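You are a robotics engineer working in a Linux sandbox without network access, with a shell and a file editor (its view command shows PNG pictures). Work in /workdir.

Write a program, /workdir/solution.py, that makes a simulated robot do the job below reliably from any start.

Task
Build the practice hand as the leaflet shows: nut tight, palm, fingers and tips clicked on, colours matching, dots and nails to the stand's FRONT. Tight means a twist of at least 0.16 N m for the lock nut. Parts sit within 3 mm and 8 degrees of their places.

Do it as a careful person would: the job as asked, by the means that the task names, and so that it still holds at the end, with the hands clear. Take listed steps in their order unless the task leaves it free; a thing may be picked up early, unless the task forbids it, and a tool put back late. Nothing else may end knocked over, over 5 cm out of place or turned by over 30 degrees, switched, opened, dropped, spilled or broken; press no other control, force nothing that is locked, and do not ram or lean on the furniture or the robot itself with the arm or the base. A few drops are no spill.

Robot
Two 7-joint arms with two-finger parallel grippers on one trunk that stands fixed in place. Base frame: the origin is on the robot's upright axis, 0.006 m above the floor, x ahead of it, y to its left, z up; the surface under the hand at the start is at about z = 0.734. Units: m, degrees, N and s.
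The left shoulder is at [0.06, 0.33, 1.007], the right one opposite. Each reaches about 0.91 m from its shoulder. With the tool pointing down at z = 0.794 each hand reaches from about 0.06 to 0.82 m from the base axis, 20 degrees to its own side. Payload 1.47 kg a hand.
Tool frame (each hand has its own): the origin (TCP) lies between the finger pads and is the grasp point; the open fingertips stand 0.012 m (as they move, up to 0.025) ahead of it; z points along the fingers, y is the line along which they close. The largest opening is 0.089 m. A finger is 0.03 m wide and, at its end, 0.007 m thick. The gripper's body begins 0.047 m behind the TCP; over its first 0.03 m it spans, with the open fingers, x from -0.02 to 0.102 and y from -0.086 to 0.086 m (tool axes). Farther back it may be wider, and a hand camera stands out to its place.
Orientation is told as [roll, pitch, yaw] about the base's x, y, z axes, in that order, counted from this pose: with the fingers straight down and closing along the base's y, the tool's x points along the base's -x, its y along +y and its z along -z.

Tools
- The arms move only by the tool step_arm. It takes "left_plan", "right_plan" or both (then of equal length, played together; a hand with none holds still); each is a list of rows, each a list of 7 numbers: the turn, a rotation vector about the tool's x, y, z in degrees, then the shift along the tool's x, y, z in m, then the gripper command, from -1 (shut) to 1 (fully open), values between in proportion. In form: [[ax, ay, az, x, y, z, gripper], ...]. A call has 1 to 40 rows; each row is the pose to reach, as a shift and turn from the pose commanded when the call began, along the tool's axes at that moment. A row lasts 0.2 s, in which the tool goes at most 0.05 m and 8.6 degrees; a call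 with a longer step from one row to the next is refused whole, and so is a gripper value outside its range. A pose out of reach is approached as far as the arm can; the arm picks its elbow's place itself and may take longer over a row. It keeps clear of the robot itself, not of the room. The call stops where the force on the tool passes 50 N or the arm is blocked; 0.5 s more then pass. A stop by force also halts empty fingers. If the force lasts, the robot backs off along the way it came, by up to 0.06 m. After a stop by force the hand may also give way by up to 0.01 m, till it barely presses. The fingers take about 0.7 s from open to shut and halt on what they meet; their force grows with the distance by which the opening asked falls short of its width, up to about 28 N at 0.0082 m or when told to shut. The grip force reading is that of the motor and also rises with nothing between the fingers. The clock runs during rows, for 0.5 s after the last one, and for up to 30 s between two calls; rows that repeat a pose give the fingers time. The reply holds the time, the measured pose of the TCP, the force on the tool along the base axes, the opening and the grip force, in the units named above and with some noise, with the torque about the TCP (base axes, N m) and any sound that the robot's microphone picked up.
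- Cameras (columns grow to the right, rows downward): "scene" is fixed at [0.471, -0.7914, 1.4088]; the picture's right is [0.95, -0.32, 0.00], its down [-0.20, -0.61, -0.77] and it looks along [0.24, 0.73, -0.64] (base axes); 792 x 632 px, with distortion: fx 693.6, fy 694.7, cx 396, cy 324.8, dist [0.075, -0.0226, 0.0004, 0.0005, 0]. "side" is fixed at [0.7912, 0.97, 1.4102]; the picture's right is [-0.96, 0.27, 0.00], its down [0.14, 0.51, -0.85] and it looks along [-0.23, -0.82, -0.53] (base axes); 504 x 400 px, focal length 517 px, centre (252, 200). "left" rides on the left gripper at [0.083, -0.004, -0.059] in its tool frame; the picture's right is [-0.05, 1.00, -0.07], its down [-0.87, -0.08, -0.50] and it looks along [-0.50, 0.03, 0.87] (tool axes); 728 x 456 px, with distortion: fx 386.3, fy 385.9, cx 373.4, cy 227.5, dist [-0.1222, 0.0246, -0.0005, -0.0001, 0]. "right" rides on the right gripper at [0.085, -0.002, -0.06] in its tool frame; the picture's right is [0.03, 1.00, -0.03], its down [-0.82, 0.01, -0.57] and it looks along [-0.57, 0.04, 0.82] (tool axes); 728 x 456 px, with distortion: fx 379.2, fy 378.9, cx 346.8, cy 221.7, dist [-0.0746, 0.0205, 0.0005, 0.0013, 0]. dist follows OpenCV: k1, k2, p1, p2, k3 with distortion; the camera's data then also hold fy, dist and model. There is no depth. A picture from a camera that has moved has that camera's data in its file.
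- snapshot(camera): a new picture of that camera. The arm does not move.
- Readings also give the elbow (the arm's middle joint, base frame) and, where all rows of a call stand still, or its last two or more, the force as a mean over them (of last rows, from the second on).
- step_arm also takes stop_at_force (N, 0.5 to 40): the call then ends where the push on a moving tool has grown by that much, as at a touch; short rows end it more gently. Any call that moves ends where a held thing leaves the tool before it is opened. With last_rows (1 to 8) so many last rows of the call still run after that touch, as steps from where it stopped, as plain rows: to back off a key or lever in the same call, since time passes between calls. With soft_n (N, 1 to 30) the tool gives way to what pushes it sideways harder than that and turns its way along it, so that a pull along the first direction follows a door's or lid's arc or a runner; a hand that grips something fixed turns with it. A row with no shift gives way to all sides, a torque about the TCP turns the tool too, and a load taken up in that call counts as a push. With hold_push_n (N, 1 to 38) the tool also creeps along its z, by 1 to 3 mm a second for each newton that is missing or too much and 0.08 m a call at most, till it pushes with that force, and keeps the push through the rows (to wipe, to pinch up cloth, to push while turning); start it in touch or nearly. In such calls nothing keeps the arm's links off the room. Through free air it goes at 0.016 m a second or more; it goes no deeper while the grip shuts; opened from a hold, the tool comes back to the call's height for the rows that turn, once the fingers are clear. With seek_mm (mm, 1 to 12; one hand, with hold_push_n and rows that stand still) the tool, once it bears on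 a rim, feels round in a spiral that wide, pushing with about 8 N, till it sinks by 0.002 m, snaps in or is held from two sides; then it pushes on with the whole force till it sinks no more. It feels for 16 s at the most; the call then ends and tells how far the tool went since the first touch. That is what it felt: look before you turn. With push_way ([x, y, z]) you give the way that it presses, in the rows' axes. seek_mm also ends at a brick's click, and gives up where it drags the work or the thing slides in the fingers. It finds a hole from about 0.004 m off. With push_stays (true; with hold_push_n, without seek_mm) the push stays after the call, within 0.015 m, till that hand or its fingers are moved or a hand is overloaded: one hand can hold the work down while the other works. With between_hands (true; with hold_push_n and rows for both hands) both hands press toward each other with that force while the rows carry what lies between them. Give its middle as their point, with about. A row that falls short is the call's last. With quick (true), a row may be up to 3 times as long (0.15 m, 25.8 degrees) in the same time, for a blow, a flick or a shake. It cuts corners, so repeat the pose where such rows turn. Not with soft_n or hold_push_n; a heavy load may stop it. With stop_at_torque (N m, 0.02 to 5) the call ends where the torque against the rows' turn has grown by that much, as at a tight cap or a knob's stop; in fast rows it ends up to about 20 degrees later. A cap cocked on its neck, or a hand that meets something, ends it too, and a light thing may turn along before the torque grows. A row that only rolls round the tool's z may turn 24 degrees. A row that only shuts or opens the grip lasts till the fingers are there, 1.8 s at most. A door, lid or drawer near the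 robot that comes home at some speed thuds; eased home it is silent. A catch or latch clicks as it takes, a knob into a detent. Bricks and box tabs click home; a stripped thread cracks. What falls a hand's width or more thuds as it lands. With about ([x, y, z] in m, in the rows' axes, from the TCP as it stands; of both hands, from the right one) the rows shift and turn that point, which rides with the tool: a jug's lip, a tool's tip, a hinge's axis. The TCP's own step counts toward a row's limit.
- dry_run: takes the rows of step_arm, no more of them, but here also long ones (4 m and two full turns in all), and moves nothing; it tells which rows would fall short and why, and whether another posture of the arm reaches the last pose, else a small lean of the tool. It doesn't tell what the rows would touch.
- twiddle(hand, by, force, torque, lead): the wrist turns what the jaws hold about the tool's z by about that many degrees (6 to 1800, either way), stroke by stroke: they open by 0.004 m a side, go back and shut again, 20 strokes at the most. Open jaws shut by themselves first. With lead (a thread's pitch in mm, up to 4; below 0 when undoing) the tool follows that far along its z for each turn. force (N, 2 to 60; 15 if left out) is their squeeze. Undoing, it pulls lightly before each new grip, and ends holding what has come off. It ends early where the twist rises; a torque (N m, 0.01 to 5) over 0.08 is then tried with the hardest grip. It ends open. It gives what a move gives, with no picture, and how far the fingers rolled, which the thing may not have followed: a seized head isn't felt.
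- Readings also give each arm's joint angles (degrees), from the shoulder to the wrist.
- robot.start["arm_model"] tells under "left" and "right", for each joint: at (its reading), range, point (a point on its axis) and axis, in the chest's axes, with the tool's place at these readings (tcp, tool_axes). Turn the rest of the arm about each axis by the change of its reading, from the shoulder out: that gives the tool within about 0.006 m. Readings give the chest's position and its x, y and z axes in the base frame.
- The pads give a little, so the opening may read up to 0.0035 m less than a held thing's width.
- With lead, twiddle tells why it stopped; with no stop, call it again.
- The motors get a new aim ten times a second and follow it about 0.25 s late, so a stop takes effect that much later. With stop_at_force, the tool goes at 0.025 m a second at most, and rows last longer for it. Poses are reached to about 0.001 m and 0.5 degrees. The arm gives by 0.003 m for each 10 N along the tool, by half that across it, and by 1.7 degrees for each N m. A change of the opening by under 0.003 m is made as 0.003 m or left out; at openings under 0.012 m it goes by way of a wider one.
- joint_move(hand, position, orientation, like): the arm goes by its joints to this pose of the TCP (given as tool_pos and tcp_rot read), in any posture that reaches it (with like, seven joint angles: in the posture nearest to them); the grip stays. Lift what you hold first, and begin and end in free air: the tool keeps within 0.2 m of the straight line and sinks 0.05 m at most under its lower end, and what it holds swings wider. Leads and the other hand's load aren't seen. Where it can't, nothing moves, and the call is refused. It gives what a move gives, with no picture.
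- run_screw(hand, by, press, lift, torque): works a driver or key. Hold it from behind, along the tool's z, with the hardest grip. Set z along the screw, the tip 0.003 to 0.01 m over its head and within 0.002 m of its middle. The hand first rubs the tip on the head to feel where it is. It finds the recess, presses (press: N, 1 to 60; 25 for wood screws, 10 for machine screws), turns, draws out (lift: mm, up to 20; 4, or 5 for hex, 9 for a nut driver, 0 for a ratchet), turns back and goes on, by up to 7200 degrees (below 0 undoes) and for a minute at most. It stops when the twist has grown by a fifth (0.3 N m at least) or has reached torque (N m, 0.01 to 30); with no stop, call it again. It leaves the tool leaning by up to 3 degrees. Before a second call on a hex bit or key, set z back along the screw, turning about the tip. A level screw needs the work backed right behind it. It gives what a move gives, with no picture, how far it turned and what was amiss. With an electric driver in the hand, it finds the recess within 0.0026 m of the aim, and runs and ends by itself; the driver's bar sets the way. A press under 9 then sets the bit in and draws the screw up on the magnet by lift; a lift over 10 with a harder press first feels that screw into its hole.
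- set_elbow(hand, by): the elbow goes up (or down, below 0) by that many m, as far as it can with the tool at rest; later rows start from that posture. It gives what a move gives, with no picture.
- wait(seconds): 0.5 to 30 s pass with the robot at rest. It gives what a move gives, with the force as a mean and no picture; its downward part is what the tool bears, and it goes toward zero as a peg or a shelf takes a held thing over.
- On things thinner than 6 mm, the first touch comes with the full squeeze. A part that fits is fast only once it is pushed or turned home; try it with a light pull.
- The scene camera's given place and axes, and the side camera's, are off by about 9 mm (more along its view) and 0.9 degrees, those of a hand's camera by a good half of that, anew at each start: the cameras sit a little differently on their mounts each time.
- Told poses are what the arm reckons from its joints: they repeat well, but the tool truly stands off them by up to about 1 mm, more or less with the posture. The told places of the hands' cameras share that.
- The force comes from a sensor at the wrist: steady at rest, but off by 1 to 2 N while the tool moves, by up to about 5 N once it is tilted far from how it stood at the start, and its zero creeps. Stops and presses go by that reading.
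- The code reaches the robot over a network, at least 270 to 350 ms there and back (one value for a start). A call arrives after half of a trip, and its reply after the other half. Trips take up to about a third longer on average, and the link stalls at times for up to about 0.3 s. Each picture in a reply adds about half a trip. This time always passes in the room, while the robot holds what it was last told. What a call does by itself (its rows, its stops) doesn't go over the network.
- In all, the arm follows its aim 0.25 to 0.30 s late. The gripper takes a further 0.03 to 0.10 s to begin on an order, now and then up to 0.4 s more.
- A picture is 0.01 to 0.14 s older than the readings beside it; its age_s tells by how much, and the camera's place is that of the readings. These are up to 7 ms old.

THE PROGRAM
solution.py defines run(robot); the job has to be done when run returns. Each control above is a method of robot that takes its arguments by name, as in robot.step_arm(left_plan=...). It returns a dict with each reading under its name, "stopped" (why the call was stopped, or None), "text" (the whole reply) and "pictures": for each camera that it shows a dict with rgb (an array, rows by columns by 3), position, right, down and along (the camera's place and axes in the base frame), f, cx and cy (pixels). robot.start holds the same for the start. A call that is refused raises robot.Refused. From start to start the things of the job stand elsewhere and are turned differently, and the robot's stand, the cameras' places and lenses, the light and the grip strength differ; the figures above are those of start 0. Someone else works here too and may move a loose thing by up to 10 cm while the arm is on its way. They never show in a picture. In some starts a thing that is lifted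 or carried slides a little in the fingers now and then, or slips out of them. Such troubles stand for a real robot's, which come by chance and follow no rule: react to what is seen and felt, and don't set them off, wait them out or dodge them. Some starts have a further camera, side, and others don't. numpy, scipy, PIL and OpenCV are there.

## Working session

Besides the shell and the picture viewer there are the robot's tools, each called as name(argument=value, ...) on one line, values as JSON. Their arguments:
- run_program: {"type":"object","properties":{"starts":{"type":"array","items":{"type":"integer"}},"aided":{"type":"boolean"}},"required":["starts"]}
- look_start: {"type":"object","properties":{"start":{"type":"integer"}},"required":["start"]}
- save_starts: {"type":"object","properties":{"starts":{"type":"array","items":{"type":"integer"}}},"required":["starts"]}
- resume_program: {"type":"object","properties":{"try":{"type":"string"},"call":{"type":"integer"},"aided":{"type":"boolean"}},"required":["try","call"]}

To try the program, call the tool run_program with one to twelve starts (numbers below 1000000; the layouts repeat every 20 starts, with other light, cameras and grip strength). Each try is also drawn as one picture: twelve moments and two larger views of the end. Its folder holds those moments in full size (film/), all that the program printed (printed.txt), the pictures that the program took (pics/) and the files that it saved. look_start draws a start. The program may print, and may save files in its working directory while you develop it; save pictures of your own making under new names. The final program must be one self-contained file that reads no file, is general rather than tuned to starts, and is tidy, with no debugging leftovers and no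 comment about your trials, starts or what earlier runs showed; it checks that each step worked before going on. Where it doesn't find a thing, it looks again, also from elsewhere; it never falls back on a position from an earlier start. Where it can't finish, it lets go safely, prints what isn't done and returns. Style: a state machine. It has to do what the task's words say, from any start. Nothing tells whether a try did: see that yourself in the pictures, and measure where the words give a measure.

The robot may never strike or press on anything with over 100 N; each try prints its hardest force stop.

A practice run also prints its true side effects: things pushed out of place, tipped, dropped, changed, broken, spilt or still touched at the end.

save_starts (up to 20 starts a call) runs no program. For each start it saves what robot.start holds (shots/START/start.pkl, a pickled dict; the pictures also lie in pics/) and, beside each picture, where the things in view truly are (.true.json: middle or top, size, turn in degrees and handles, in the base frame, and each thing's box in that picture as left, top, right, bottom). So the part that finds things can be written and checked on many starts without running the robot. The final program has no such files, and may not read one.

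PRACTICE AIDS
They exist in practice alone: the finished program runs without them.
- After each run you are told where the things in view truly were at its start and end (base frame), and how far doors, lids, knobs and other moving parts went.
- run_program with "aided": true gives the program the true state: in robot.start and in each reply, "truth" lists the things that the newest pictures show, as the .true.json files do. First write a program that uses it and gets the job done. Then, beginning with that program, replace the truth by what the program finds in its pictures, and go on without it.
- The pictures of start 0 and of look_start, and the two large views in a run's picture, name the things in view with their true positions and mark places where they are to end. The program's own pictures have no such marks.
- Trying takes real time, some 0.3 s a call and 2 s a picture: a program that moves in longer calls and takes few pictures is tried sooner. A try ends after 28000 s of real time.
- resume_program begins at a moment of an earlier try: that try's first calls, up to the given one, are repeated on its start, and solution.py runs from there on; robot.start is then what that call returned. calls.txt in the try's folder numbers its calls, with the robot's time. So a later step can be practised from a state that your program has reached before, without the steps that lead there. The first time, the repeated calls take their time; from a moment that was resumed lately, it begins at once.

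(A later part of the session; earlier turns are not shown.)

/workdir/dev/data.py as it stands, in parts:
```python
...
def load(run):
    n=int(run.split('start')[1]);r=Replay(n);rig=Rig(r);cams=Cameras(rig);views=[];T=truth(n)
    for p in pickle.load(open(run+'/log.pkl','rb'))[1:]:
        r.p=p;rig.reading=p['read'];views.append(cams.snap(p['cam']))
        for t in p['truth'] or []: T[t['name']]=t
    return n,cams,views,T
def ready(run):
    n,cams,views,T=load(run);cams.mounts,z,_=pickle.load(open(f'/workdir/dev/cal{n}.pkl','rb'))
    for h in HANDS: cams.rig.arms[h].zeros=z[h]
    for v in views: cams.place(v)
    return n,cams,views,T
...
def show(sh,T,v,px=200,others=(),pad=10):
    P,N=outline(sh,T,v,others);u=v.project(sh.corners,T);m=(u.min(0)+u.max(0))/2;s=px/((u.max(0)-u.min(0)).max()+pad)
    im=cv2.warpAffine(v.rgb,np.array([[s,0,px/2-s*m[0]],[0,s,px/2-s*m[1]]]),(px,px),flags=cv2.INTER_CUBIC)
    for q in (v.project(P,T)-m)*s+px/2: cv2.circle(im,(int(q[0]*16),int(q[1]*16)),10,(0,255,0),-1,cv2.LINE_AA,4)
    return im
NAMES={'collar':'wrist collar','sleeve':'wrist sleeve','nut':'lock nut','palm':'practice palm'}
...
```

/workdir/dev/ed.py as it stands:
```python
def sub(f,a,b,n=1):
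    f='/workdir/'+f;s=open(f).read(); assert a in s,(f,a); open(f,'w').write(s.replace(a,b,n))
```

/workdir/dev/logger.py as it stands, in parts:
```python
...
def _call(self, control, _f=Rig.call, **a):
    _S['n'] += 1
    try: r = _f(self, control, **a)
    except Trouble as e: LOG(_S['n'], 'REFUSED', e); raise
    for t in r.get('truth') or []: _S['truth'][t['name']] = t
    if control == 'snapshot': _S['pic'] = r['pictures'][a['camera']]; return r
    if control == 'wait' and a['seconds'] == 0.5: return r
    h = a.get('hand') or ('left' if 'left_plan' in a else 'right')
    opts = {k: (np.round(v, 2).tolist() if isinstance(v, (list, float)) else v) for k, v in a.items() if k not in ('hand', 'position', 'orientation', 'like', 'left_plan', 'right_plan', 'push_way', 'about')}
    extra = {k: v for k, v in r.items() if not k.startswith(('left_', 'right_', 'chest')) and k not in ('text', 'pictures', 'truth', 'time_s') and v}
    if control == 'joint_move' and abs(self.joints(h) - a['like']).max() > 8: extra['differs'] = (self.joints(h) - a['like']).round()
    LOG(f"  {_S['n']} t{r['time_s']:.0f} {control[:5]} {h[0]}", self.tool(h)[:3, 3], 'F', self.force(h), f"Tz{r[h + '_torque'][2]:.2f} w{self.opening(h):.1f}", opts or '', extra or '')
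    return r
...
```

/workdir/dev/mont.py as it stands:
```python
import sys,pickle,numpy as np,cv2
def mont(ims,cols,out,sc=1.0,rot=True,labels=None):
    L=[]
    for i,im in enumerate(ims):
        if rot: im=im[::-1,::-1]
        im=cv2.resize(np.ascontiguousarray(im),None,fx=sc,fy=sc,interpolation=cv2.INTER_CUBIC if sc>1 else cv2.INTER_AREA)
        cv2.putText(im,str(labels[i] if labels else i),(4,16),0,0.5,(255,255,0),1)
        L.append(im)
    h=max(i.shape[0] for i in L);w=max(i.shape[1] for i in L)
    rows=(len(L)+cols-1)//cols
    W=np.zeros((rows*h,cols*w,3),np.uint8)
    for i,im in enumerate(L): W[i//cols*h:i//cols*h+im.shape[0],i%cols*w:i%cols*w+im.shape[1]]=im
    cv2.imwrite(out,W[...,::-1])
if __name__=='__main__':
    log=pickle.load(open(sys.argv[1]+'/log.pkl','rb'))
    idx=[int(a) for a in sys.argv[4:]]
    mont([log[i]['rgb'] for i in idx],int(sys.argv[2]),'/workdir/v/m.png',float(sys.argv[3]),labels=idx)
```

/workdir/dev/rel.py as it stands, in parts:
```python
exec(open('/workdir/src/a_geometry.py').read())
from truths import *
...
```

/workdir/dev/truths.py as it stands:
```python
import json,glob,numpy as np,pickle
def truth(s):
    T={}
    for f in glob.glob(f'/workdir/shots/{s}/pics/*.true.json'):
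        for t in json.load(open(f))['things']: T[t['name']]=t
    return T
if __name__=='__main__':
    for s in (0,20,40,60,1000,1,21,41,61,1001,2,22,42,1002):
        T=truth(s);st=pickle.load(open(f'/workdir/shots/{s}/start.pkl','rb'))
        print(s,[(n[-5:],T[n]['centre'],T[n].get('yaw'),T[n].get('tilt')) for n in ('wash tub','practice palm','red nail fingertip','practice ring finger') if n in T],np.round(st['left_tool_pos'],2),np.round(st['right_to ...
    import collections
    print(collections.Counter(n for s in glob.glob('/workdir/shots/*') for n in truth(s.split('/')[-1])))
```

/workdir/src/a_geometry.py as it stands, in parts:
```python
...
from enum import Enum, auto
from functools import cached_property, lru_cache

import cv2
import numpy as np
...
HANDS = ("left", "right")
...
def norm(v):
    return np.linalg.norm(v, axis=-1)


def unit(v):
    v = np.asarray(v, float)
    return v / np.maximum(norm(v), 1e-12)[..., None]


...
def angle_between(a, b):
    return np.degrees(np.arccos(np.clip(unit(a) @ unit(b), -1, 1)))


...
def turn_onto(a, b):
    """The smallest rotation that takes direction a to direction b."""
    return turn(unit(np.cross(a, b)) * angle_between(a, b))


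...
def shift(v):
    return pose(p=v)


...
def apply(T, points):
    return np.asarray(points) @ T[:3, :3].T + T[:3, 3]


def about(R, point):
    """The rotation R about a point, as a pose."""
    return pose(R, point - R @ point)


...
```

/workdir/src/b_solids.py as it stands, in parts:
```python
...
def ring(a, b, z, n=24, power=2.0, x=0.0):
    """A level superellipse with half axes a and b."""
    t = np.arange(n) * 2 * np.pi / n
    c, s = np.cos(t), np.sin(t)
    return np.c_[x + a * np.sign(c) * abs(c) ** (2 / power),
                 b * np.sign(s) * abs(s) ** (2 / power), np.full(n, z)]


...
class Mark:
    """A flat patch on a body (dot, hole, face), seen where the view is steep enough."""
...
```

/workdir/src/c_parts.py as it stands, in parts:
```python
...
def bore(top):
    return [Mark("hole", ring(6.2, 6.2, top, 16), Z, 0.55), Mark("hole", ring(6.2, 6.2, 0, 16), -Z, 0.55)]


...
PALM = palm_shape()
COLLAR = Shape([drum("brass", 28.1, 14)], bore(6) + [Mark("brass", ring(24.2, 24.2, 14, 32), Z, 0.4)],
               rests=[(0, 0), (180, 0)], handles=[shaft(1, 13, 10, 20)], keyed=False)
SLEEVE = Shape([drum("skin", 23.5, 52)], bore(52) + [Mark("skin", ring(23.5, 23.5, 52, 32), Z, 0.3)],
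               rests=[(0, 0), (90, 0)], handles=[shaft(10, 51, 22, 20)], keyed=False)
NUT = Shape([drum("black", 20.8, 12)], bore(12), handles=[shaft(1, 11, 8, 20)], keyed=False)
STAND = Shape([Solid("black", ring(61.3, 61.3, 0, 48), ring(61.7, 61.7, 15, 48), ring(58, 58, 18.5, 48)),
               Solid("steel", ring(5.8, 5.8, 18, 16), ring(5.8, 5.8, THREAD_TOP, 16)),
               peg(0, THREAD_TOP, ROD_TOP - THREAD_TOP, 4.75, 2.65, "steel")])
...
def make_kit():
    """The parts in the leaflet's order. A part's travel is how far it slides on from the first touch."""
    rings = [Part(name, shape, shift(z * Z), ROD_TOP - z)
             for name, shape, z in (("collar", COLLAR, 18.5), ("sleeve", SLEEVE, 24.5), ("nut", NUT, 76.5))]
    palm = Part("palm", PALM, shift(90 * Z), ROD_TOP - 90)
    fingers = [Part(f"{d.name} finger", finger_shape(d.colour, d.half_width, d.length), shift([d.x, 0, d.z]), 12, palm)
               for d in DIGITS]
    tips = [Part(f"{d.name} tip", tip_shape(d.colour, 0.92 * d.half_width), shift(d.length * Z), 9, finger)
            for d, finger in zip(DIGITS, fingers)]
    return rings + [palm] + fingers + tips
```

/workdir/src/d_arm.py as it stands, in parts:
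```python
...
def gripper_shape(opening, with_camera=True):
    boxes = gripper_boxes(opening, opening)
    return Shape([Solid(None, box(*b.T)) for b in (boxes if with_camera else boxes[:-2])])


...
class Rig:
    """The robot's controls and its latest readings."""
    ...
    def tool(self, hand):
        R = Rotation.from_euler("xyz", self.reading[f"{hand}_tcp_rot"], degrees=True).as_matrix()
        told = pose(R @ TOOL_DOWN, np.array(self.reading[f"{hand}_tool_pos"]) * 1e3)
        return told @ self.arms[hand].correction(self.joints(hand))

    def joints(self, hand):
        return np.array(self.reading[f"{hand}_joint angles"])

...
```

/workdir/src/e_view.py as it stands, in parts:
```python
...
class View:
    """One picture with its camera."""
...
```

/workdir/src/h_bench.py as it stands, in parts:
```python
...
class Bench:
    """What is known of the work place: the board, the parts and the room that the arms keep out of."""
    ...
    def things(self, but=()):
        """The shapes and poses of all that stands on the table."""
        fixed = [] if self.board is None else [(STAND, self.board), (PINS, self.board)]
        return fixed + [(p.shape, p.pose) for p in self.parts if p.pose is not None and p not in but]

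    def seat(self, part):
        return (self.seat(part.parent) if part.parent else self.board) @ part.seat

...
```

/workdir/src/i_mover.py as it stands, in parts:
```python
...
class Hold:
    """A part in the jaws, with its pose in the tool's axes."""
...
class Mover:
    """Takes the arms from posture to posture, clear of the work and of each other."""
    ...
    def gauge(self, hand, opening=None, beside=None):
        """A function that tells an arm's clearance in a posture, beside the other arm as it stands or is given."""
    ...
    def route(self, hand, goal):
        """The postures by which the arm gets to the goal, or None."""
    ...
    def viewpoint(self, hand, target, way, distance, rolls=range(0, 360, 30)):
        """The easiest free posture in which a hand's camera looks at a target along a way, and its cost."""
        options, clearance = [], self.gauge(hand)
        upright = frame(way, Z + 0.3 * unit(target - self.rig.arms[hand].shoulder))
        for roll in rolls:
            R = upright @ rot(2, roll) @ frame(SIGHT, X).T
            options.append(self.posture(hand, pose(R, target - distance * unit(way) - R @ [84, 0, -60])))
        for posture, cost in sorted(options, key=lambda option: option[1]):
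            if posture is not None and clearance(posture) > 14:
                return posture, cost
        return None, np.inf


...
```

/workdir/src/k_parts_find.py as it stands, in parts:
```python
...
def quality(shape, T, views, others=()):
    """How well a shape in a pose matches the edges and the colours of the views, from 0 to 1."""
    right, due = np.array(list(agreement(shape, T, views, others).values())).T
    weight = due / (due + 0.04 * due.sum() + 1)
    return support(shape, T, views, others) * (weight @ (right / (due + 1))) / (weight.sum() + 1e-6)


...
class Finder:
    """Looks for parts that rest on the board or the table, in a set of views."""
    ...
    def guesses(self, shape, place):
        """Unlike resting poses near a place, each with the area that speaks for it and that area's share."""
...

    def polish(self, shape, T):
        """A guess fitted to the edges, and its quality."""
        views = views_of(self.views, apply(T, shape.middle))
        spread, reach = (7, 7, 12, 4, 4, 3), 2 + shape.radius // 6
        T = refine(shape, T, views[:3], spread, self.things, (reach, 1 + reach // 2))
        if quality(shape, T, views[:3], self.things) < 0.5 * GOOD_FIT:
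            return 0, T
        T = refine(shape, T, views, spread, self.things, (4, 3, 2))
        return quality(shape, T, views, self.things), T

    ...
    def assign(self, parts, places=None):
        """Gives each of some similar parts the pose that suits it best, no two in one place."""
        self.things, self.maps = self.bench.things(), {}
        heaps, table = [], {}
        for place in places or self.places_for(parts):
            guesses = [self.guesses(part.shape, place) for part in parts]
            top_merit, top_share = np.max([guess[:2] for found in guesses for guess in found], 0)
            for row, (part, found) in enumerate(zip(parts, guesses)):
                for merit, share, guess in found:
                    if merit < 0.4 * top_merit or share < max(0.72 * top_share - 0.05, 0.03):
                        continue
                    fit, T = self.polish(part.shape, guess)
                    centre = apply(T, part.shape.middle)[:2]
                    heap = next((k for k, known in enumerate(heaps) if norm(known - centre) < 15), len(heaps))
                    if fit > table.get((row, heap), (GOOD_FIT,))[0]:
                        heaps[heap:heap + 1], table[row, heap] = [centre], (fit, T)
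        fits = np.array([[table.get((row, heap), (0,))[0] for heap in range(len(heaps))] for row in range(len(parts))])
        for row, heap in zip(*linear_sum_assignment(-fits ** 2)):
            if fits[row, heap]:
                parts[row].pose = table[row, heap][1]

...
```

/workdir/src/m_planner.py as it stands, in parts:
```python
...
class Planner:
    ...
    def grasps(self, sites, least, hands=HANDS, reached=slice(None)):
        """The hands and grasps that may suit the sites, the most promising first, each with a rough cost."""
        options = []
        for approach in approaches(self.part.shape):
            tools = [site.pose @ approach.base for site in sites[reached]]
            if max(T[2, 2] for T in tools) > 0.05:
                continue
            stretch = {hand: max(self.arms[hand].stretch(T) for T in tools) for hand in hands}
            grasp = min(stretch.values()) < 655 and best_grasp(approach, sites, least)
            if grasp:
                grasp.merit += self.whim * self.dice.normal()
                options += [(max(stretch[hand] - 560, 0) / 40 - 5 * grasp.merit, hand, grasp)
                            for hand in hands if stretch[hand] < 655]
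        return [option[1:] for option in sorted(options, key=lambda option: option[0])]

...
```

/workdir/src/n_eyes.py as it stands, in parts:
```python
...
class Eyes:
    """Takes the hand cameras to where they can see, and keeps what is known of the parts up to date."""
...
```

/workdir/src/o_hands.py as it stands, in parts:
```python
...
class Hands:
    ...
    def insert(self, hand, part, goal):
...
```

run_program(starts=[0,2,7], aided=true)

```text
start 0: the program ran to its end; ended at 114 s after 52 calls; force stops 0; side effects: none; picture: runs/008_start0/film.png
truly, at the start (base frame, m): wrist collar middle [0.56, 0.197, 0.746], turned -127.0 degrees; wrist sleeve middle [0.517, -0.298, 0.764], turned 105.0 degrees; lock nut middle [0.652, 0.278, 0.748], turned 5.0 degrees; practice palm middle [0.743, -0.163, 0.793], turned -94.0 degrees; practice thumb middle [0.787, 0.272, 0.752], turned -136.0 degrees; practice index finger middle [0.758, 0.341, 0.769], turned 104.0 degrees; practice middle finger middle [0.755, 0.12, 0.774], turned -98.0 degrees; practice ring finger middle [0.754, 0.286, 0.771], turned 0.0 degrees; practice little finger middle [0.746, 0.203, 0.749], turned 82.0 degrees; red nail fingertip middle [0.669, -0.256, 0.751], turned 2.0 degrees; pink nail fingertip middle [0.57, -0.179, 0.75], turned 153.0 degrees; purple nail fingertip middle [0.56, -0.105, 0.75], turned -41.0 degrees; teal nail fingertip middle [0.699, -0.319, 0.75], turned 20.0 degrees; yellow nail fingertip middle [0.71, -0.444, 0.741], turned 75.0 degrees; staff t-shirt middle [0.749, 0.561, 0.784], its own corners (two of the hem, then the upper outer ends) [[0.799, 0.657, 0.74], [0.778, 0.626, 0.739], [0.716, 0.66, 0.769], [0.731, 0.659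, 0.742]], the middle of its top edge [0.724, 0.504, 0.816], 12% lying open; wash tub middle [0.743, 0.558, 0.774], turned -4.0 degrees
truly, at the end (base frame, m): wrist collar middle [0.56, 0.197, 0.746], turned -127.0 degrees; wrist sleeve middle [0.517, -0.298, 0.764], turned 105.0 degrees; lock nut middle [0.652, 0.278, 0.748], turned 5.0 degrees; practice palm middle [0.743, -0.163, 0.793], turned -94.0 degrees; practice thumb middle [0.787, 0.272, 0.752], turned -136.0 degrees; practice index finger middle [0.758, 0.341, 0.769], turned 104.0 degrees; practice middle finger middle [0.755, 0.12, 0.774], turned -98.0 degrees; practice ring finger middle [0.754, 0.286, 0.771], turned 0.0 degrees; practice little finger middle [0.746, 0.203, 0.749], turned 82.0 degrees; red nail fingertip middle [0.669, -0.256, 0.751], turned 2.0 degrees; pink nail fingertip middle [0.57, -0.179, 0.75], turned 153.0 degrees; purple nail fingertip middle [0.56, -0.105, 0.75], turned -41.0 degrees; teal nail fingertip middle [0.699, -0.319, 0.75], turned 20.0 degrees; yellow nail fingertip middle [0.71, -0.444, 0.741], turned 75.0 degrees; practice hand stand middle [0.695, 0.015, 0.796], turned -94.0 degrees; practice hand board middle [0.705, 0.014, 0.741], turned -94.0 degrees
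no way to grip the collar

start 2: the program ran to its end; ended at 240 s after 126 calls; force stops 0; side effects: none; picture: runs/008_start2/film.png
truly, at the start (base frame, m): wrist collar middle [0.623, 0.362, 0.754], turned -85.0 degrees; wrist sleeve middle [0.827, 0.026, 0.773], turned 8.0 degrees; lock nut middle [0.581, 0.464, 0.753], turned 24.0 degrees; practice palm middle [0.75, 0.026, 0.798], turned -85.0 degrees; practice thumb middle [0.786, 0.394, 0.757], turned -55.0 degrees; practice index finger middle [0.678, 0.54, 0.756], turned 104.0 degrees; practice middle finger middle [0.705, 0.321, 0.779], turned 19.0 degrees; practice ring finger middle [0.683, 0.484, 0.776], turned -153.0 degrees; practice little finger middle [0.686, 0.363, 0.769], turned -24.0 degrees; red nail fingertip middle [0.694, 0.018, 0.757], turned 79.0 degrees; pink nail fingertip middle [0.695, -0.127, 0.755], turned 168.0 degrees; purple nail fingertip middle [0.558, 0.107, 0.756], turned 50.0 degrees; teal nail fingertip middle [0.661, -0.049, 0.755], turned -61.0 degrees; yellow nail fingertip middle [0.655, 0.02, 0.754], turned 98.0 degrees; practice hand stand middle [0.674, 0.194, 0.801], turned -85.0 degrees; practice hand board middle [0.684, 0.194, 0.747], turned -85.0 degrees
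truly, at the end (base frame, m): wrist collar middle [0.674, 0.193, 0.774], turned -129.0 degrees; wrist sleeve middle [0.674, 0.193, 0.799], turned 47.0 degrees; lock nut middle [0.581, 0.464, 0.753], turned 24.0 degrees; practice palm middle [0.75, 0.026, 0.798], turned -85.0 degrees; practice thumb middle [0.786, 0.394, 0.757], turned -55.0 degrees; practice index finger middle [0.678, 0.54, 0.756], turned 104.0 degrees; practice middle finger middle [0.705, 0.321, 0.779], turned 19.0 degrees; practice ring finger middle [0.683, 0.484, 0.776], turned -153.0 degrees; practice little finger middle [0.686, 0.363, 0.769], turned -24.0 degrees; red nail fingertip middle [0.694, 0.018, 0.757], turned 79.0 degrees; pink nail fingertip middle [0.695, -0.127, 0.755], turned 168.0 degrees; purple nail fingertip middle [0.558, 0.107, 0.756], turned 50.0 degrees; teal nail fingertip middle [0.661, -0.049, 0.755], turned -61.0 degrees; yellow nail fingertip middle [0.655, 0.02, 0.754], turned 98.0 degrees; practice hand stand middle [0.674, 0.194, 0.801], turned -85.0 degrees; practice hand board middle [0.684, 0.194, 0.747], turned -85.0 degrees
no free way for the right arm

start 7: the program ran to its end; ended at 305 s after 166 calls; force stops 0; side effects: none; picture: runs/008_start7/film.png
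truly, at the start (base frame, m): wrist collar middle [0.555, 0.314, 0.755], turned -12.0 degrees; wrist sleeve middle [0.711, -0.167, 0.778], turned -32.0 degrees; lock nut middle [0.645, 0.337, 0.758], turned -28.0 degrees; practice palm middle [0.79, -0.147, 0.769], turned -131.0 degrees; practice thumb middle [0.594, 0.192, 0.762], turned 112.0 degrees; practice index finger middle [0.731, 0.387, 0.76], turned -46.0 degrees; practice middle finger middle [0.75, 0.148, 0.784], turned -7.0 degrees; practice ring finger middle [0.733, 0.33, 0.781], turned 33.0 degrees; practice little finger middle [0.747, 0.232, 0.759], turned -77.0 degrees; red nail fingertip middle [0.597, -0.242, 0.757], turned 70.0 degrees; pink nail fingertip middle [0.666, -0.371, 0.752], turned 22.0 degrees; purple nail fingertip middle [0.709, -0.084, 0.76], turned -161.0 degrees; teal nail fingertip middle [0.657, -0.152, 0.76], turned -73.0 degrees; yellow nail fingertip middle [0.73, -0.331, 0.759], turned -110.0 degrees
truly, at the end (base frame, m): wrist collar middle [0.722, 0.047, 0.779], turned -20.0 degrees; wrist sleeve middle [0.722, 0.047, 0.804], turned 2.0 degrees; lock nut middle [0.722, 0.047, 0.847], turned -80.0 degrees; practice palm middle [0.79, -0.147, 0.769], turned -131.0 degrees; practice thumb middle [0.594, 0.192, 0.762], turned 112.0 degrees; practice index finger middle [0.731, 0.387, 0.76], turned -46.0 degrees; practice middle finger middle [0.75, 0.148, 0.784], turned -7.0 degrees; practice ring finger middle [0.733, 0.33, 0.781], turned 33.0 degrees; practice little finger middle [0.747, 0.232, 0.759], turned -77.0 degrees; red nail fingertip middle [0.597, -0.242, 0.757], turned 70.0 degrees; purple nail fingertip middle [0.709, -0.084, 0.76], turned -161.0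 degrees; teal nail fingertip middle [0.657, -0.152, 0.76], turned -73.0 degrees; practice hand stand middle [0.722, 0.047, 0.806], turned -87.0 degrees; practice hand board middle [0.732, 0.048, 0.751], turned -87.0 degrees; leaflet middle [1.007, 0.19, 0.876], turned -87.0 degrees
```

```bash
cd /workdir && sed -n '/^survey/,$p' runs/008_start7/log.txt | cut -c1-330; grep -v '^  ' runs/008_start0/log.txt; sed -n '/^survey/,$p' runs/008_start2/log.txt | grep -v '^  ' | tail -8; du -sh runs/008_start7; df -h . | tail -1
```

```text
survey (27s) board [722.4  48.2 751.4] -86.6 missing ['index tip']
  46 t106 joint r [ 460.  -396.8 1096.5] F [ 0.   0.5 -0.7] Tz-0.04 w88.9  
  47 t108 joint l [502.1 309.1 853.6] F [-0.2  0.9  0.3] Tz-0.07 w88.9  
  49 snap left
  50 t113 joint l [502.8 323.  853.8] F [0.5 0.4 0.1] Tz-0.05 w88.9  
  52 snap left
inspect (0s) collar True [554.1 314.9 754.4] tilt 2.4 yaw 2.3 | err [-0.9  0.9 -0.6] true tilt 10 yaw -12.0
plan (1s) collar: left merit 0.68 th-40 ph20 w56.1 cost -0.5 to [722.4  48.2 769.9] seats=True 
pick collar
  53 t117 joint r [ 460.4 -396.4 1096.5] F [ 0.1  0.  -0.6] Tz-0.01 w88.9  
  54 t119 step_ l [502.8 323.2 853.7] F [0.4 0.4 0.3] Tz-0.04 w67.9  {"left joints allow a turn about the tool's z of": [220.0, -130.0]}
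  55 t123 joint l [526.1 301.4 810.9] F [-0.2  1.2  0.9] Tz-0.11 w67.9  
  57 snap left
confirm (0s) collar q0.36 [554.2 314.8 754.7] tilt 2.8 yaw 1.5 | err [-0.8  0.8 -0.3] true tilt 10 yaw -12.0
  58 t127 step_ l [549.9 311.6 780.2] F [0.  0.  0.4] Tz0.00 w67.9 {'stop_at_force': 5.0} {"left joints allow a turn about the tool's z of": [210.0, -220.0]}
  59 t129 step_ l [552.3 313.4 777.6] F [0.3 0.3 0.6] Tz-0.02 w67.9 {'stop_at_force': 5.0} {"left joints allow a turn about the tool's z of": [210.0, -220.0]}
  60 t131 step_ l [552.5 313.6 778. ] F [-0.5  0.4  3. ] Tz-0.04 w54.9  {"left joints allow a turn about the tool's z of": [210.0, -220.0]}
  61 t133 step_ l [552.5 313.8 817. ] F [ 0.1  0.4 -0.4] Tz-0.04 w54.9  {"left joints allow a turn about the tool's z of": [120.0, -230.0]}
  62 snap left
sight_held (0s) q0.51 [554.2 314.7 794.5] tilt 7.8 yaw 1.5 | err [-0.8  0.7  0.5] true tilt 10 yaw -12.0 inhand [17.2 -1.  23.9]
put_on left
  63 t136 joint l [724.1  47.2 955. ] F [0.3 1.  0. ] Tz-0.09 w54.9  
  64 t137 joint l [723.5  46.3 905.7] F [-0.3  0.3 -0.1] Tz-0.03 w54.9  
  66 snap left
sight_held (0s) q0.56 [723.7  48.8 881.6] tilt 1.3 yaw -6.6 | err [ 0.7  0.8 -0.4] true tilt 2 yaw -20.0 inhand [16.4 -1.1 25.4]
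  67 t141 step_ l [722.5  46.  895.6] F [0.3 0.3 0.3] Tz-0.01 w54.9 {'stop_at_force': 5.0} {"left joints allow a turn about the tool's z of": [70.0, -330.0]}
  68 t143 joint r [ 547.6 -224.7 1021.6] F [-1.3  0.5  0. ] Tz-0.19 w88.9  
  69 t146 joint r [634.3 -53.8 846.1] F [-2.2  0.5 -0.7] Tz-0.30 w88.9  
  71 snap left
  72 snap right
sight_held (0s) q0.60 [721.7  47.7 872.9] tilt 0.8 yaw -6.6 | err [ 0.7  0.7 -0.1] true tilt 1 yaw -20.0 inhand [16.8 -1.3 24.9]
aim (0s) [723.3  46.4 801.1] move [  0.8  -0.  -94.7] turn [0.8 0.2 0. ]
  73 t149 step_ l [724.3  46.5 893.3] F [0.  0.3 0.4] Tz-0.02 w54.9 {'stop_at_force': 5.0} {"left joints allow a turn about the tool's z of": [70.0, -330.0]}
  74 snap left
  75 snap right
sight_held (0s) q0.59 [723.6  48.1 870.3] tilt 0.4 yaw -6.5 | err [0.6 1.1 0.3] true tilt 1 yaw -20.0 inhand [16.8 -1.3 24.9]
aim (0s) [723.7  46.7 800.8] move [ -0.6   0.2 -92.4] turn [0.  0.4 0.1]
  76 t151 step_ l [722.8  46.5 892.5] F [0.2 0.7 0. ] Tz-0.05 w54.9 {'stop_at_force': 5.0} {"left joints allow a turn about the tool's z of": [70.0, -330.0]}
  77 t158 step_ l [723.9  46.6 864.5] F [0.2 0.1 0. ] Tz0.00 w54.9 {'stop_at_force': 5.0} {"left joints allow a turn about the tool's z of": [70.0, -330.0]}
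  78 t161 step_ l [723.6  46.8 806.3] F [-1.7 -1.7  0.8] Tz-0.02 w54.9 {'stop_at_force': 10} {"left joints allow a turn about the tool's z of": [70.0, -330.0]}
  79 t163 step_ l [723.7  46.6 802.2] F [-0.8 -0.6  0.4] Tz-0.03 w54.9 {'stop_at_force': 5.0} {'stopped': "stopped in row 7 (left hand): the force on the tool changed by as much as was asked; the commanded pose now lies on the row's line, as far along as the tool got", "left joints allow a turn about the tool's z of": [70.0, -33
  80 snap right
release left
  81 t165 step_ l [724.3  47.6 802. ] F [0.1 0.2 0.4] Tz-0.01 w61.6  {"left joints allow a turn about the tool's z of": [70.0, -330.0]}
  82 t167 step_ l [702.1  37.3 836.9] F [0.  0.1 0.6] Tz-0.02 w61.6  {"left joints allow a turn about the tool's z of": [70.0, -330.0]}
  83 snap left
  84 snap right
RESULT collar [-0.   0.5 20.8] [722.4  48.2 776.9] tilt 0.0 yaw -86.6 | err [-0.6  1.2 -2.1] true tilt 0 yaw -20.0
  85 t170 joint l [ 629.4  145.7 1035.6] F [0.4 0.6 0.7] Tz-0.04 w61.6  
  86 t173 joint l [ 459.1  396.9 1097.4] F [0.3 0.4 0.5] Tz-0.04 w61.6  
  87 t175 joint r [ 635.4 -181.1  886.3] F [-1.4  0.5 -0.7] Tz-0.21 w88.9  
  88 t176 joint r [ 636.  -236.8  832. ] F [-0.9  0.6 -0.7] Tz-0.16 w88.9  
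  90 snap right
  91 t180 joint r [ 634.2 -202.2  898.8] F [-0.6  0.4 -0.9] Tz-0.07 w88.9  
  92 t182 joint r [ 634.6 -170.7  865.6] F [ 0.   0.  -1.2] Tz0.00 w88.9  
  94 snap right
inspect (1s) sleeve True [ 711.6 -166.3  777.7] tilt 0.4 yaw -1.3 | err [ 0.6  0.7 -0.3] true tilt 0 yaw -32.0
plan (1s) sleeve: right merit 1.05 th40 ph160 w47.0 cost -2.6 to [722.4  48.2 775.9] seats=True 
pick sleeve
  95 t186 joint l [ 459.2  397.  1097.5] F [-0.1  0.6  0.5] Tz-0.06 w61.6  
  96 t187 step_ r [ 634.6 -170.6  865.6] F [ 0.  -0.1 -1.2] Tz0.01 w58.8  {"right joints allow a turn about the tool's z of": [300.0, -190.0]}
  97 t192 joint r [ 669.2 -149.1  838.6] F [ 0.  -0.1 -0.9] Tz0.01 w58.8  
  99 snap right
confirm (0s) sleeve q0.97 [ 711.9 -166.2  778.2] tilt 0.4 yaw 0.7 | err [0.9 0.8 0.2] true tilt 0 yaw -32.0
  100 t197 step_ r [ 702.5 -163.7  796.5] F [-0.1 -0.1 -0.9] Tz0.01 w58.8 {'stop_at_force': 5.0} {"right joints allow a turn about the tool's z of": [170.0, -280.0]}
  101 t198 step_ r [ 705.2 -163.9  794.5] F [-0.3  0.  -1. ] Tz0.01 w58.8 {'stop_at_force': 5.0} {"right joints allow a turn about the tool's z of": [170.0, -280.0]}
  102 t200 step_ r [ 705.6 -163.7  794.7] F [-0.2 -0.1 -1. ] Tz0.02 w46.9  {"right joints allow a turn about the tool's z of": [170.0, -280.0]}
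  103 t202 step_ r [ 705.4 -163.7  834.7] F [-0.2 -0.1 -1.7] Tz0.01 w46.9  {"right joints allow a turn about the tool's z of": [170.0, -270.0]}
  104 snap right
sight_held (0s) q0.86 [ 712.5 -166.1  817.9] tilt 0.2 yaw 0.8 | err [ 0.5  0.9 -0.1] true tilt 0 yaw -32.0 inhand [-22.3   0.1  37.3]
put_on right
  105 t204 joint r [712.3 -16.6 942.7] F [ 0.   0.  -1.7] Tz-0.01 w46.9  
  106 t206 joint r [716.   44.9 918.8] F [-0.2  0.5 -1.7] Tz-0.06 w46.9  
  108 snap right
sight_held (0s) q0.89 [723.1  46.7 901.5] tilt 1.1 yaw 33.5 | err [ 0.1  0.7 -0.5] true tilt 0 yaw 1.0 inhand [-22.2   0.1  37.8]
  109 t210 step_ r [715.1  47.7 908.5] F [-0.2  0.2 -1.7] Tz-0.02 w46.9 {'stop_at_force': 5.0} {"right joints allow a turn about the tool's z of": [190.0, -230.0]}
  110 t216 joint l [ 498.3  298.6 1071.8] F [0.  0.4 0.2] Tz-0.05 w61.6  
  111 t219 joint l [489.4  71.7 946.1] F [-0.2  0.5  0.7] Tz-0.06 w61.6  
  112 t220 joint l [590.6  72.4 845.7] F [0.2 0.3 1.1] Tz-0.05 w61.6  
  114 snap right
  115 snap left
sight_held (0s) q0.86 [722.2  49.3 891.6] tilt 0.8 yaw 33.4 | err [0.2 0.3 0.6] true tilt 1 yaw 1.0 inhand [-21.7   0.3  37.6]
aim (0s) [715.2  46.1 819.1] move [ -0.   -1.5 -89.3] turn [ 0.4  0.8 -0. ]
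  116 t224 step_ r [714.9  46.3 905.3] F [ 0.1  0.4 -1.8] Tz-0.03 w46.9 {'stop_at_force': 5.0} {"right joints allow a turn about the tool's z of": [190.0, -230.0]}
  117 snap right
  118 snap left
sight_held (0s) q0.89 [721.5  48.1 888.3] tilt 0.4 yaw 33.4 | err [0.5 1.1 0.3] true tilt 2 yaw 1.0 inhand [-21.7   0.3  37.6]
aim (0s) [714.8  46.1 819. ] move [ -0.   -0.2 -86.2] turn [-0.1 -0.3  0.1]
  119 t226 step_ r [714.9  46.3 905.4] F [ 0.1  0.4 -1.7] Tz-0.04 w46.9 {'stop_at_force': 5.0} {"right joints allow a turn about the tool's z of": [190.0, -230.0]}
  120 t233 step_ r [715.4  46.  875.6] F [ 0.3  0.3 -1.5] Tz-0.04 w46.9 {'stop_at_force': 5.0} {"right joints allow a turn about the tool's z of": [190.0, -240.0]}
  121 t236 step_ r [715.5  46.1 828.2] F [ 1.8 -0.6  3.1] Tz-0.05 w46.9 {'stop_at_force': 10} {"right joints allow a turn about the tool's z of": [190.0, -240.0]}
  122 t238 step_ r [715.1  46.  825.4] F [ 1.1  0.6 -1.8] Tz-0.03 w46.9 {'stop_at_force': 5.0} {'stopped': "stopped in row 7 (right hand): the force on the tool changed by as much as was asked; the commanded pose now lies on the row's line, as far along as the tool got", "right joints allow a turn about the tool's z of": [190.0,
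  123 snap left
release right
  124 t240 step_ r [714.4  45.6 825.5] F [-0.1  0.3 -0.9] Tz-0.04 w53.9  {"right joints allow a turn about the tool's z of": [190.0, -240.0]}
  125 t242 step_ r [679.9  36.7 870.5] F [-0.3  0.3 -0.8] Tz-0.05 w53.9  {"right joints allow a turn about the tool's z of": [190.0, -240.0]}
  126 snap left
  127 snap right
RESULT sleeve [ 0.4 -0.7 31. ] [722.4  48.2 801.9] tilt 0.0 yaw -86.6 | err [ 0.4  1.2 -2.1] true tilt 0 yaw 2.0
  128 t246 joint r [ 460.6 -396.5 1096.9] F [ 0.2  0.3 -0.9] Tz-0.02 w53.9  
  129 t248 joint l [575.9 193.3 882.2] F [-0.3  0.   0.1] Tz-0.02 w61.6  
  130 t249 joint l [561.4 315.4 818. ] F [-0.2  0.5  0.7] Tz-0.08 w61.6  
  132 snap left
  133 t253 joint l [565.1 324.6 943.5] F [0.1 0.6 0.4] Tz-0.08 w61.6  
  134 t255 joint l [574.4 344.4 836.1] F [-0.2  0.3  0.7] Tz-0.04 w61.6  
  136 snap left
inspect (0s) nut True [644.  338.1 758.3] tilt 1.0 yaw -0.1 | err [-1.   1.1  0.3] true tilt 0 yaw -28.0
plan (1s) nut: left merit 0.78 th20 ph-180 w41.6 cost -2.0 to [722.4  48.2 827.9] seats=True 
pick nut
  137 t259 joint r [ 460.6 -396.6 1097. ] F [-0.3  0.3 -0.5] Tz-0.03 w53.9  
  138 t260 step_ l [574.2 344.4 835.8] F [-0.2  0.4  0.4] Tz-0.05 w53.6  {"left joints allow a turn about the tool's z of": [340.0, -230.0]}
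  139 t264 joint l [637.8 337.3 813.6] F [-0.3  0.6  0.6] Tz-0.04 w53.6  
  141 snap left
confirm (0s) nut q0.81 [644.4 338.5 757.8] tilt 0.9 yaw -0.2 | err [-0.6  1.5 -0.2] true tilt 0 yaw -28.0
  142 t268 step_ l [647.4 338.9 784.9] F [0.1 0.5 0.7] Tz-0.04 w53.6 {'stop_at_force': 5.0} {"left joints allow a turn about the tool's z of": [220.0, -220.0]}
  143 t269 step_ l [648.7 338.3 782.3] F [0.2 0.6 0.8] Tz-0.04 w53.6 {'stop_at_force': 5.0} {"left joints allow a turn about the tool's z of": [220.0, -220.0]}
  144 t271 step_ l [648.8 338.2 781.2] F [0.  0.6 0.6] Tz-0.04 w41.3  {"left joints allow a turn about the tool's z of": [220.0, -220.0]}
  145 t273 step_ l [648.5 337.7 822.2] F [-0.1  0.6  0.2] Tz-0.05 w41.3  {"left joints allow a turn about the tool's z of": [220.0, -220.0]}
  146 snap left
sight_held (0s) q0.79 [644.1 338.  797.6] tilt 0.5 yaw 0.0 | err [-0.9  1.  -0.4] true tilt 0 yaw -29.0 inhand [-14.2  -0.4  27.4]
put_on left
  147 t275 joint l [701.7 132.2 930.8] F [-0.4  0.8 -0.1] Tz-0.03 w41.3  
  148 t277 joint l [725.4  46.  906.2] F [-0.2  0.6  0.3] Tz-0.02 w40.9  
  150 snap left
sight_held (0s) q0.47 [721.9  49.7 881.7] tilt 0.2 yaw -46.4 | err [-0.1  1.7 -0.3] true tilt 1 yaw -78.0 inhand [-15.1  -0.2  27. ]
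  151 t282 step_ l [725.5  43.8 895.3] F [-0.1  0.2 -0.3] Tz-0.01 w40.9 {'stop_at_force': 5.0} {"left joints allow a turn about the tool's z of": [170.0, -220.0]}
  152 t286 joint r [ 539.7 -195.4 1065.4] F [-0.2  0.6 -0.9] Tz-0.07 w53.9  
  153 t288 joint r [618.9   5.4 936.3] F [-0.7  0.4 -0.6] Tz-0.08 w53.9  
  155 snap left
  156 snap right
sight_held (0s) q0.56 [722.4  47.2 871.9] tilt 1.3 yaw -46.4 | err [ 0.4  1.2 -0.1] true tilt 1 yaw -78.0 inhand [-14.6   0.3  26.5]
aim (0s) [725.5  44.2 858. ] move [ -0.3   0.4 -37.7] turn [ 1.2 -0.5  0. ]
  157 t292 step_ l [725.8  43.9 892.4] F [0.  0.1 0.2] Tz-0.01 w40.9 {'stop_at_force': 5.0} {"left joints allow a turn about the tool's z of": [170.0, -220.0]}
  158 snap left
  159 snap right
sight_held (0s) q0.53 [722.6  47.8 868.7] tilt 0.1 yaw -46.5 | err [-0.4  0.8 -0.3] true tilt 1 yaw -78.0 inhand [-14.5   0.2  26.4]
aim (0s) [725.4  43.8 857.9] move [ -0.4  -0.1 -34.5] turn [0.  0.  0.1]
  160 t294 step_ l [725.   43.3 891.6] F [-0.4  0.4  0.1] Tz-0.01 w40.9 {'stop_at_force': 5.0} {"left joints allow a turn about the tool's z of": [170.0, -220.0]}
  161 t300 step_ l [725.5  44.4 870.6] F [0.9 0.2 0.8] Tz-0.01 w40.3 {'stop_at_force': 5.0} {'stopped': "stopped in row 27 (left hand): the force on the tool changed by as much as was asked; the commanded pose now lies on the row's line, as far along as the tool got", "left joints allow a turn about the tool's z of": [170.0, -22
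  162 snap right
release left
  163 t302 step_ l [725.5  44.2 870.6] F [-0.2  0.4  0. ] Tz-0.02 w48.3  {"left joints allow a turn about the tool's z of": [170.0, -220.0]}
  164 t304 step_ l [717.5  53.  901.3] F [-0.1  0.5 -0.2] Tz-0.02 w48.3  {"left joints allow a turn about the tool's z of": [170.0, -220.0]}
  165 snap left
  166 snap right
RESULT nut [ 0.  -0.4 89.5] [722.4  48.2 833.9] tilt 0.0 yaw -86.6 | err [  0.4   1.2 -13.1] true tilt 0 yaw -80.0
survey (26s) board [696.4  15.1 741.8] -94.0 missing ['ring finger']
inspect (0s) collar True [562.1 198.4 741.4] tilt 168.7 yaw 0.5 | err [ 2.1  1.4 -4.6] true tilt 11 yaw -127.0
plan TROUBLE no way to grip the collar
sight_held (0s) q0.83 [675.4 192.5 897.5] tilt 1.0 yaw 35.5 | err [ 0.4 -0.5  0.5] true tilt 0 yaw 47.0 inhand [-16.2   0.1  52.4]
sight_held (0s) q0.85 [672.9 192.  887.5] tilt 1.2 yaw 35.6 | err [-0.1 -1.   0.5] true tilt 1 yaw 47.0 inhand [-17.4   0.3  51.9]
aim (0s) [664.9 185.7 825.5] move [  0.7  -0.1 -89.8] turn [ 0.7 -1.   0. ]
sight_held (0s) q0.84 [674.4 192.1 884.6] tilt 0.1 yaw 35.5 | err [ 0.4 -1.9  0.6] true tilt 0 yaw 47.0 inhand [-17.4   0.3  51.9]
aim (0s) [664.7 185.4 825.6] move [ -0.6  -0.1 -86.6] turn [-0.   0.1 -0. ]
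release left
RESULT sleeve [ 0.4 -0.5 26.1] [674.3 192.7 798. ] tilt 0.0 yaw -84.7 | err [ 0.3 -0.3 -1. ] true tilt 0 yaw 47.0
inspect TROUBLE no free way for the right arm
50M	runs/008_start7
/dev/vda        252G  2.4G   79G   3% /
```

```bash
cd /workdir && python - <<'E'
import sys;sys.path.insert(0,'/workdir/dev')
from ed import sub
f='dev/logger.py'
sub(f,"k.startswith(('left_', 'right_', 'chest'))","k.startswith(('left', 'right', 'chest'))")
sub(f,"    if control == 'joint_move' and abs","    if 'stopped' in extra: extra['stopped'] = extra['stopped'].split('; the commanded')[0].replace('the force on the tool changed by as much as was asked', 'touch').replace('stopped in ', '').replace(f' ({h} hand)', '')\n    if control == 'joint_move' and abs")
sub('src/c_parts.py','(("collar", COLLAR, 18.5), ("sleeve", SLEEVE, 24.5), ("nut", NUT, 76.5))','(("collar", COLLAR, 20), ("sleeve", SLEEVE, 26), ("nut", NUT, 78))')
E
cat > dev/rp.py <<'E'
from data import *
class Stub(Replay):
    def __init__(s,run):
        n=int(run.split('start')[1]);f=run+'/start.pkl'
        s.start=pickle.load(open(f if os.path.exists(f) else f'/workdir/shots/{n}/start.pkl','rb'))
def rdir(run): return run if '/' in run else '/workdir/runs/%03d_start%s'%(int(run.split('_')[0]),run.split('_')[1])
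def rec(run,k): return pickle.load(open(f'{rdir(run)}/v{k:04d}.pkl','rb'))
def ids(run): return sorted(int(f[-8:-4]) for f in glob.glob(rdir(run)+'/v0*.pkl')+glob.glob(rdir(run)+'/v1*.pkl')+glob.glob(rdir(run)+'/v2*.pkl'))
def getview(run,k):
    r=rec(run,k);v=View(dict(r['pic'],rgb=cv2.imdecode(r['pic']['rgb'],1)),r['hand'],r['joints']);v.pose,v.tool,v.grey=r['pose'],r['tool'],r['grey']
    v.blockers=[(gripper_shape(round(r['openings'][h]),h!=v.hand),r['tools'][h]) for h in HANDS];v.rec=r;v.id=k
    return v
def state(run,k):
    r=rec(run,k);rig=Rig(Stub(rdir(run)));kit=make_kit();bench=Bench(kit);mover=Mover(rig,bench);eyes=Eyes(mover)
    rig.reading=r['reading'];bench.board=r['board'];eyes.cameras.mounts=r['mounts'];K={p.name:p for p in kit}
    for h in HANDS:
        rig.arms[h].zeros=r['zeros'][h];x=r['holds'][h];mover.holds[h]=x and Hold(K[x[0]],*x[1:])
    for p,(T,f) in zip(kit,r['parts']): p.pose,p.fitted=T,f
    return eyes,K,{n:r['truth'].get(m) for n,m in NAMES.items()}
def M(ims,cols,labels=None): mont(ims,cols,'/workdir/v/m.png',labels=labels)
E
cd dev; cat > r1.py <<'E'
from rp import *
ims=[]
for run in ('8_0','8_7','8_2'):
    I=ids(run)[12:];e,K,T=state(run,I[2] if len(I)>2 else I[1]);print(I[:9])
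    for k in I[:2]: ims.append(show(COLLAR,K['collar'].pose,getview(run,k),300))
for k in (74,75,83,84,117,118):
    e,K,T=state('8_7',k);v=getview('8_7',k);ims.append(show(STAND,e.bench.board,v,300))
M(ims,6)
E
python r1.py; tail -5 ../runs/008_start2/log.txt | cut -c1-200
```

```text
[49, 52]
[49, 52, 57, 62, 66, 71, 72, 74, 75]
[49, 52, 57, 62, 66, 71, 72, 74, 75]
  124 t239 step_ l [645.8 171.9 867.2] F [-0.5 -0.5  0.6] Tz-0.01 w54.0  {"left joints allow a turn about the tool's z of": [270.0, -90.0]}
  125 snap left
  126 snap right
RESULT sleeve [ 0.4 -0.5 26.1] [674.3 192.7 798. ] tilt 0.0 yaw -84.7 | err [ 0.3 -0.3 -1. ] true tilt 0 yaw 47.0
inspect TROUBLE no free way for the right arm
```

View /workdir/v/m.png

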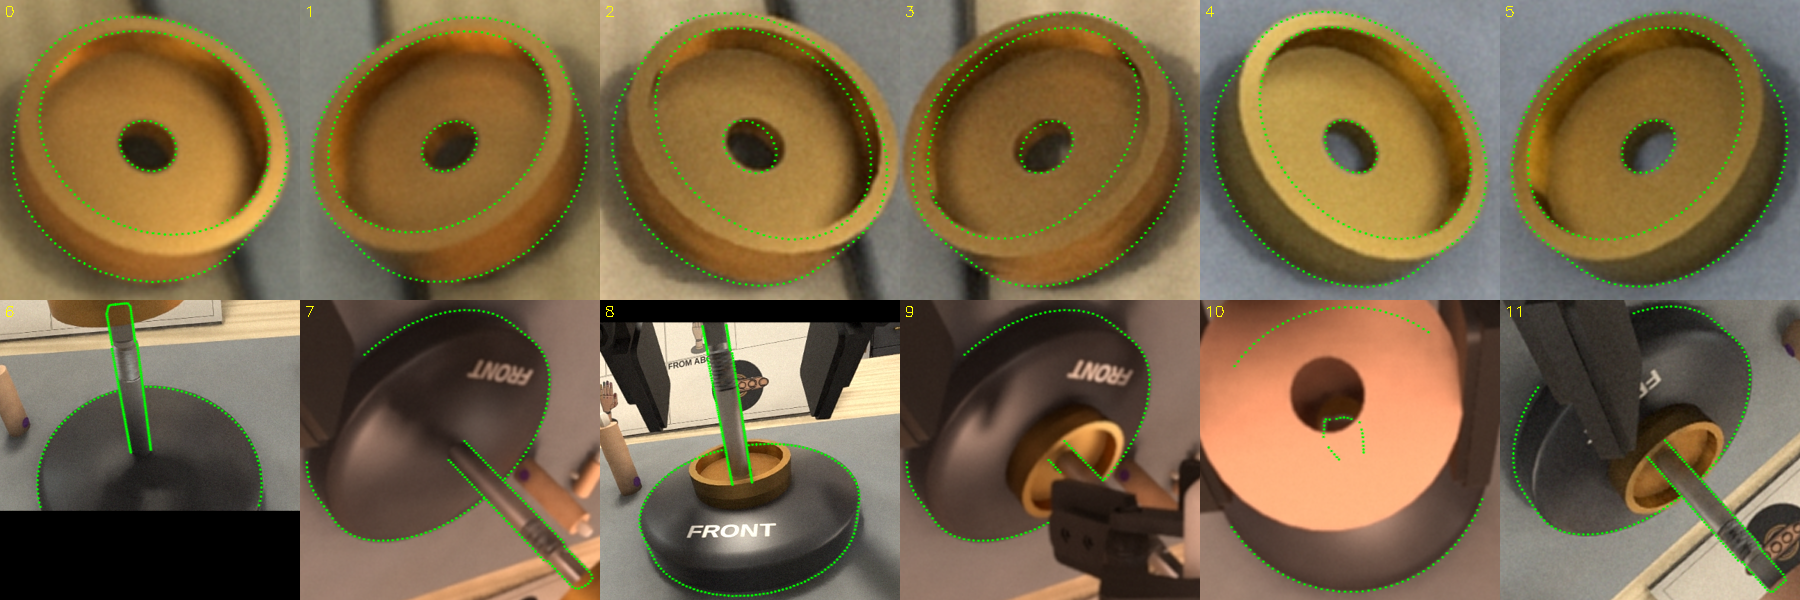

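```bash
cd /workdir && python - <<'E'
import sys;sys.path.insert(0,'/workdir/dev')
from ed import sub
sub('src/c_parts.py','''bore(6) + [Mark("brass", ring(24.2, 24.2, 14, 32), Z, 0.4)]''','''bore(6) + [Mark("brass", ring(r, r, 14, 32), Z, 0.3) for r in (24.2, 28)]''')
f='src/k_parts_find.py'
sub(f,'''    def polish(self, shape, T):
        """A guess fitted to the edges, and its quality."""
''','''    def leanings(self, shape, T):
        """A guess as it is and, where it lies across the board's edge, also leaning on that."""
        yield T
        corners = apply(T, shape.corners)
        ground = self.bench.ground(corners)
        if np.ptp(ground) > 0:
            slope = np.linalg.lstsq(corners[:, :2] - corners[:, :2].mean(0), ground - ground.mean())[0]
            T = about(turn_onto(Z, np.r_[-unit(slope) * min(norm(slope), 0.25), 1]), corners.mean(0)) @ T
            corners = apply(T, shape.corners)
        gap = (corners[:, 2] - self.bench.ground(corners)).min()
        if np.ptp(ground) > 0 or abs(gap) > 2:
            yield shift(-gap * Z) @ T

    def polish(self, shape, T):
        """A guess fitted to the edges, and its quality."""
''')
sub(f,"fit, T = self.polish(part.shape, guess)","fit, T = max((self.polish(part.shape, T) for T in self.leanings(part.shape, guess)), key=itemgetter(0))")
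sub('src/a_geometry.py','from functools import cached_property, lru_cache\n','from functools import cached_property, lru_cache\nfrom operator import itemgetter\n')
E
sed -i 's/key=lambda option: option\[0\]/key=itemgetter(0)/; s/key=lambda option: option\[1\]/key=itemgetter(1)/' src/*.py
cd dev; cat > r1.py <<'E'
from rp import *
for run in ('8_0','8_7','8_2'):
    e,K,T=state(run,49);V=[getview(run,k) for k in (49,52)];p=K['collar'];pl=p.centre;pl[2]=e.bench.ground(pl);p.pose=None
    F=Finder(e.bench,V);F.things=e.bench.things()
    for m,s,g in F.guesses(COLLAR,pl):
        for G in F.leanings(COLLAR,g):
            q,P=F.polish(COLLAR,G);print(run,round(s,2),round(q,2),angle_between(G[:3,2],Z).round(),angle_between(P[:3,2],Z).round(),apply(P,COLLAR.middle)-np.array(T['collar']['centre'])*1e3)
e,K,T=state('8_2',126);m=e.mover;K['sleeve'].pose=e.bench.seat(K['sleeve'])
for h in HANDS: print(e.rig.tool(h)[:3],e.rig.joints(h),m.gauge(h)(e.rig.joints(h)),m.route(h,m.homes[h]))
E
python r1.py
```

```text
8_0 0.88 0.39 180.0 169.0 [ 2.06  1.4  -4.58]
8_0 0.88 0.51 172.0 170.0 [0.79 0.14 0.02]
8_0 0.82 0.45 0.0 5.0 [ 0.09  0.38 -2.32]
8_0 0.82 0.74 8.0 11.0 [ 0.73  0.13 -0.09]
8_7 0.9 0.42 180.0 169.0 [-0.7   0.91 -4.01]
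8_7 0.9 0.54 173.0 171.0 [-0.42  0.99  0.49]
8_7 0.81 0.75 0.0 9.0 [-0.49  0.89  0.23]
8_7 0.81 0.76 7.0 10.0 [-0.45  0.97  0.42]
8_2 0.86 0.77 0.0 1.0 [ 0.42 -0.69  0.23]
8_2 0.83 0.54 180.0 180.0 [ 0.45 -0.66  0.34]
[[  0.7    0.58   0.41 645.76]
 [  0.5   -0.81   0.3  171.87]
 [  0.51  -0.    -0.86 867.22]] [  7.   24.8  16.1 107.8 -51.5  42.5  93.8] 24.049708080704793 [array([-10.24, -37.38,  -1.43, 140.24,   6.96,  46.92, -15.  ])]
[[ -0.45   0.46   0.77 568.55]
 [  0.36  -0.7    0.62 110.79]
 [  0.82   0.55   0.15 840.21]] [-13.   69.1  53.  116.5 154.3  71.2 105.4] 20.161418066865394 None
```

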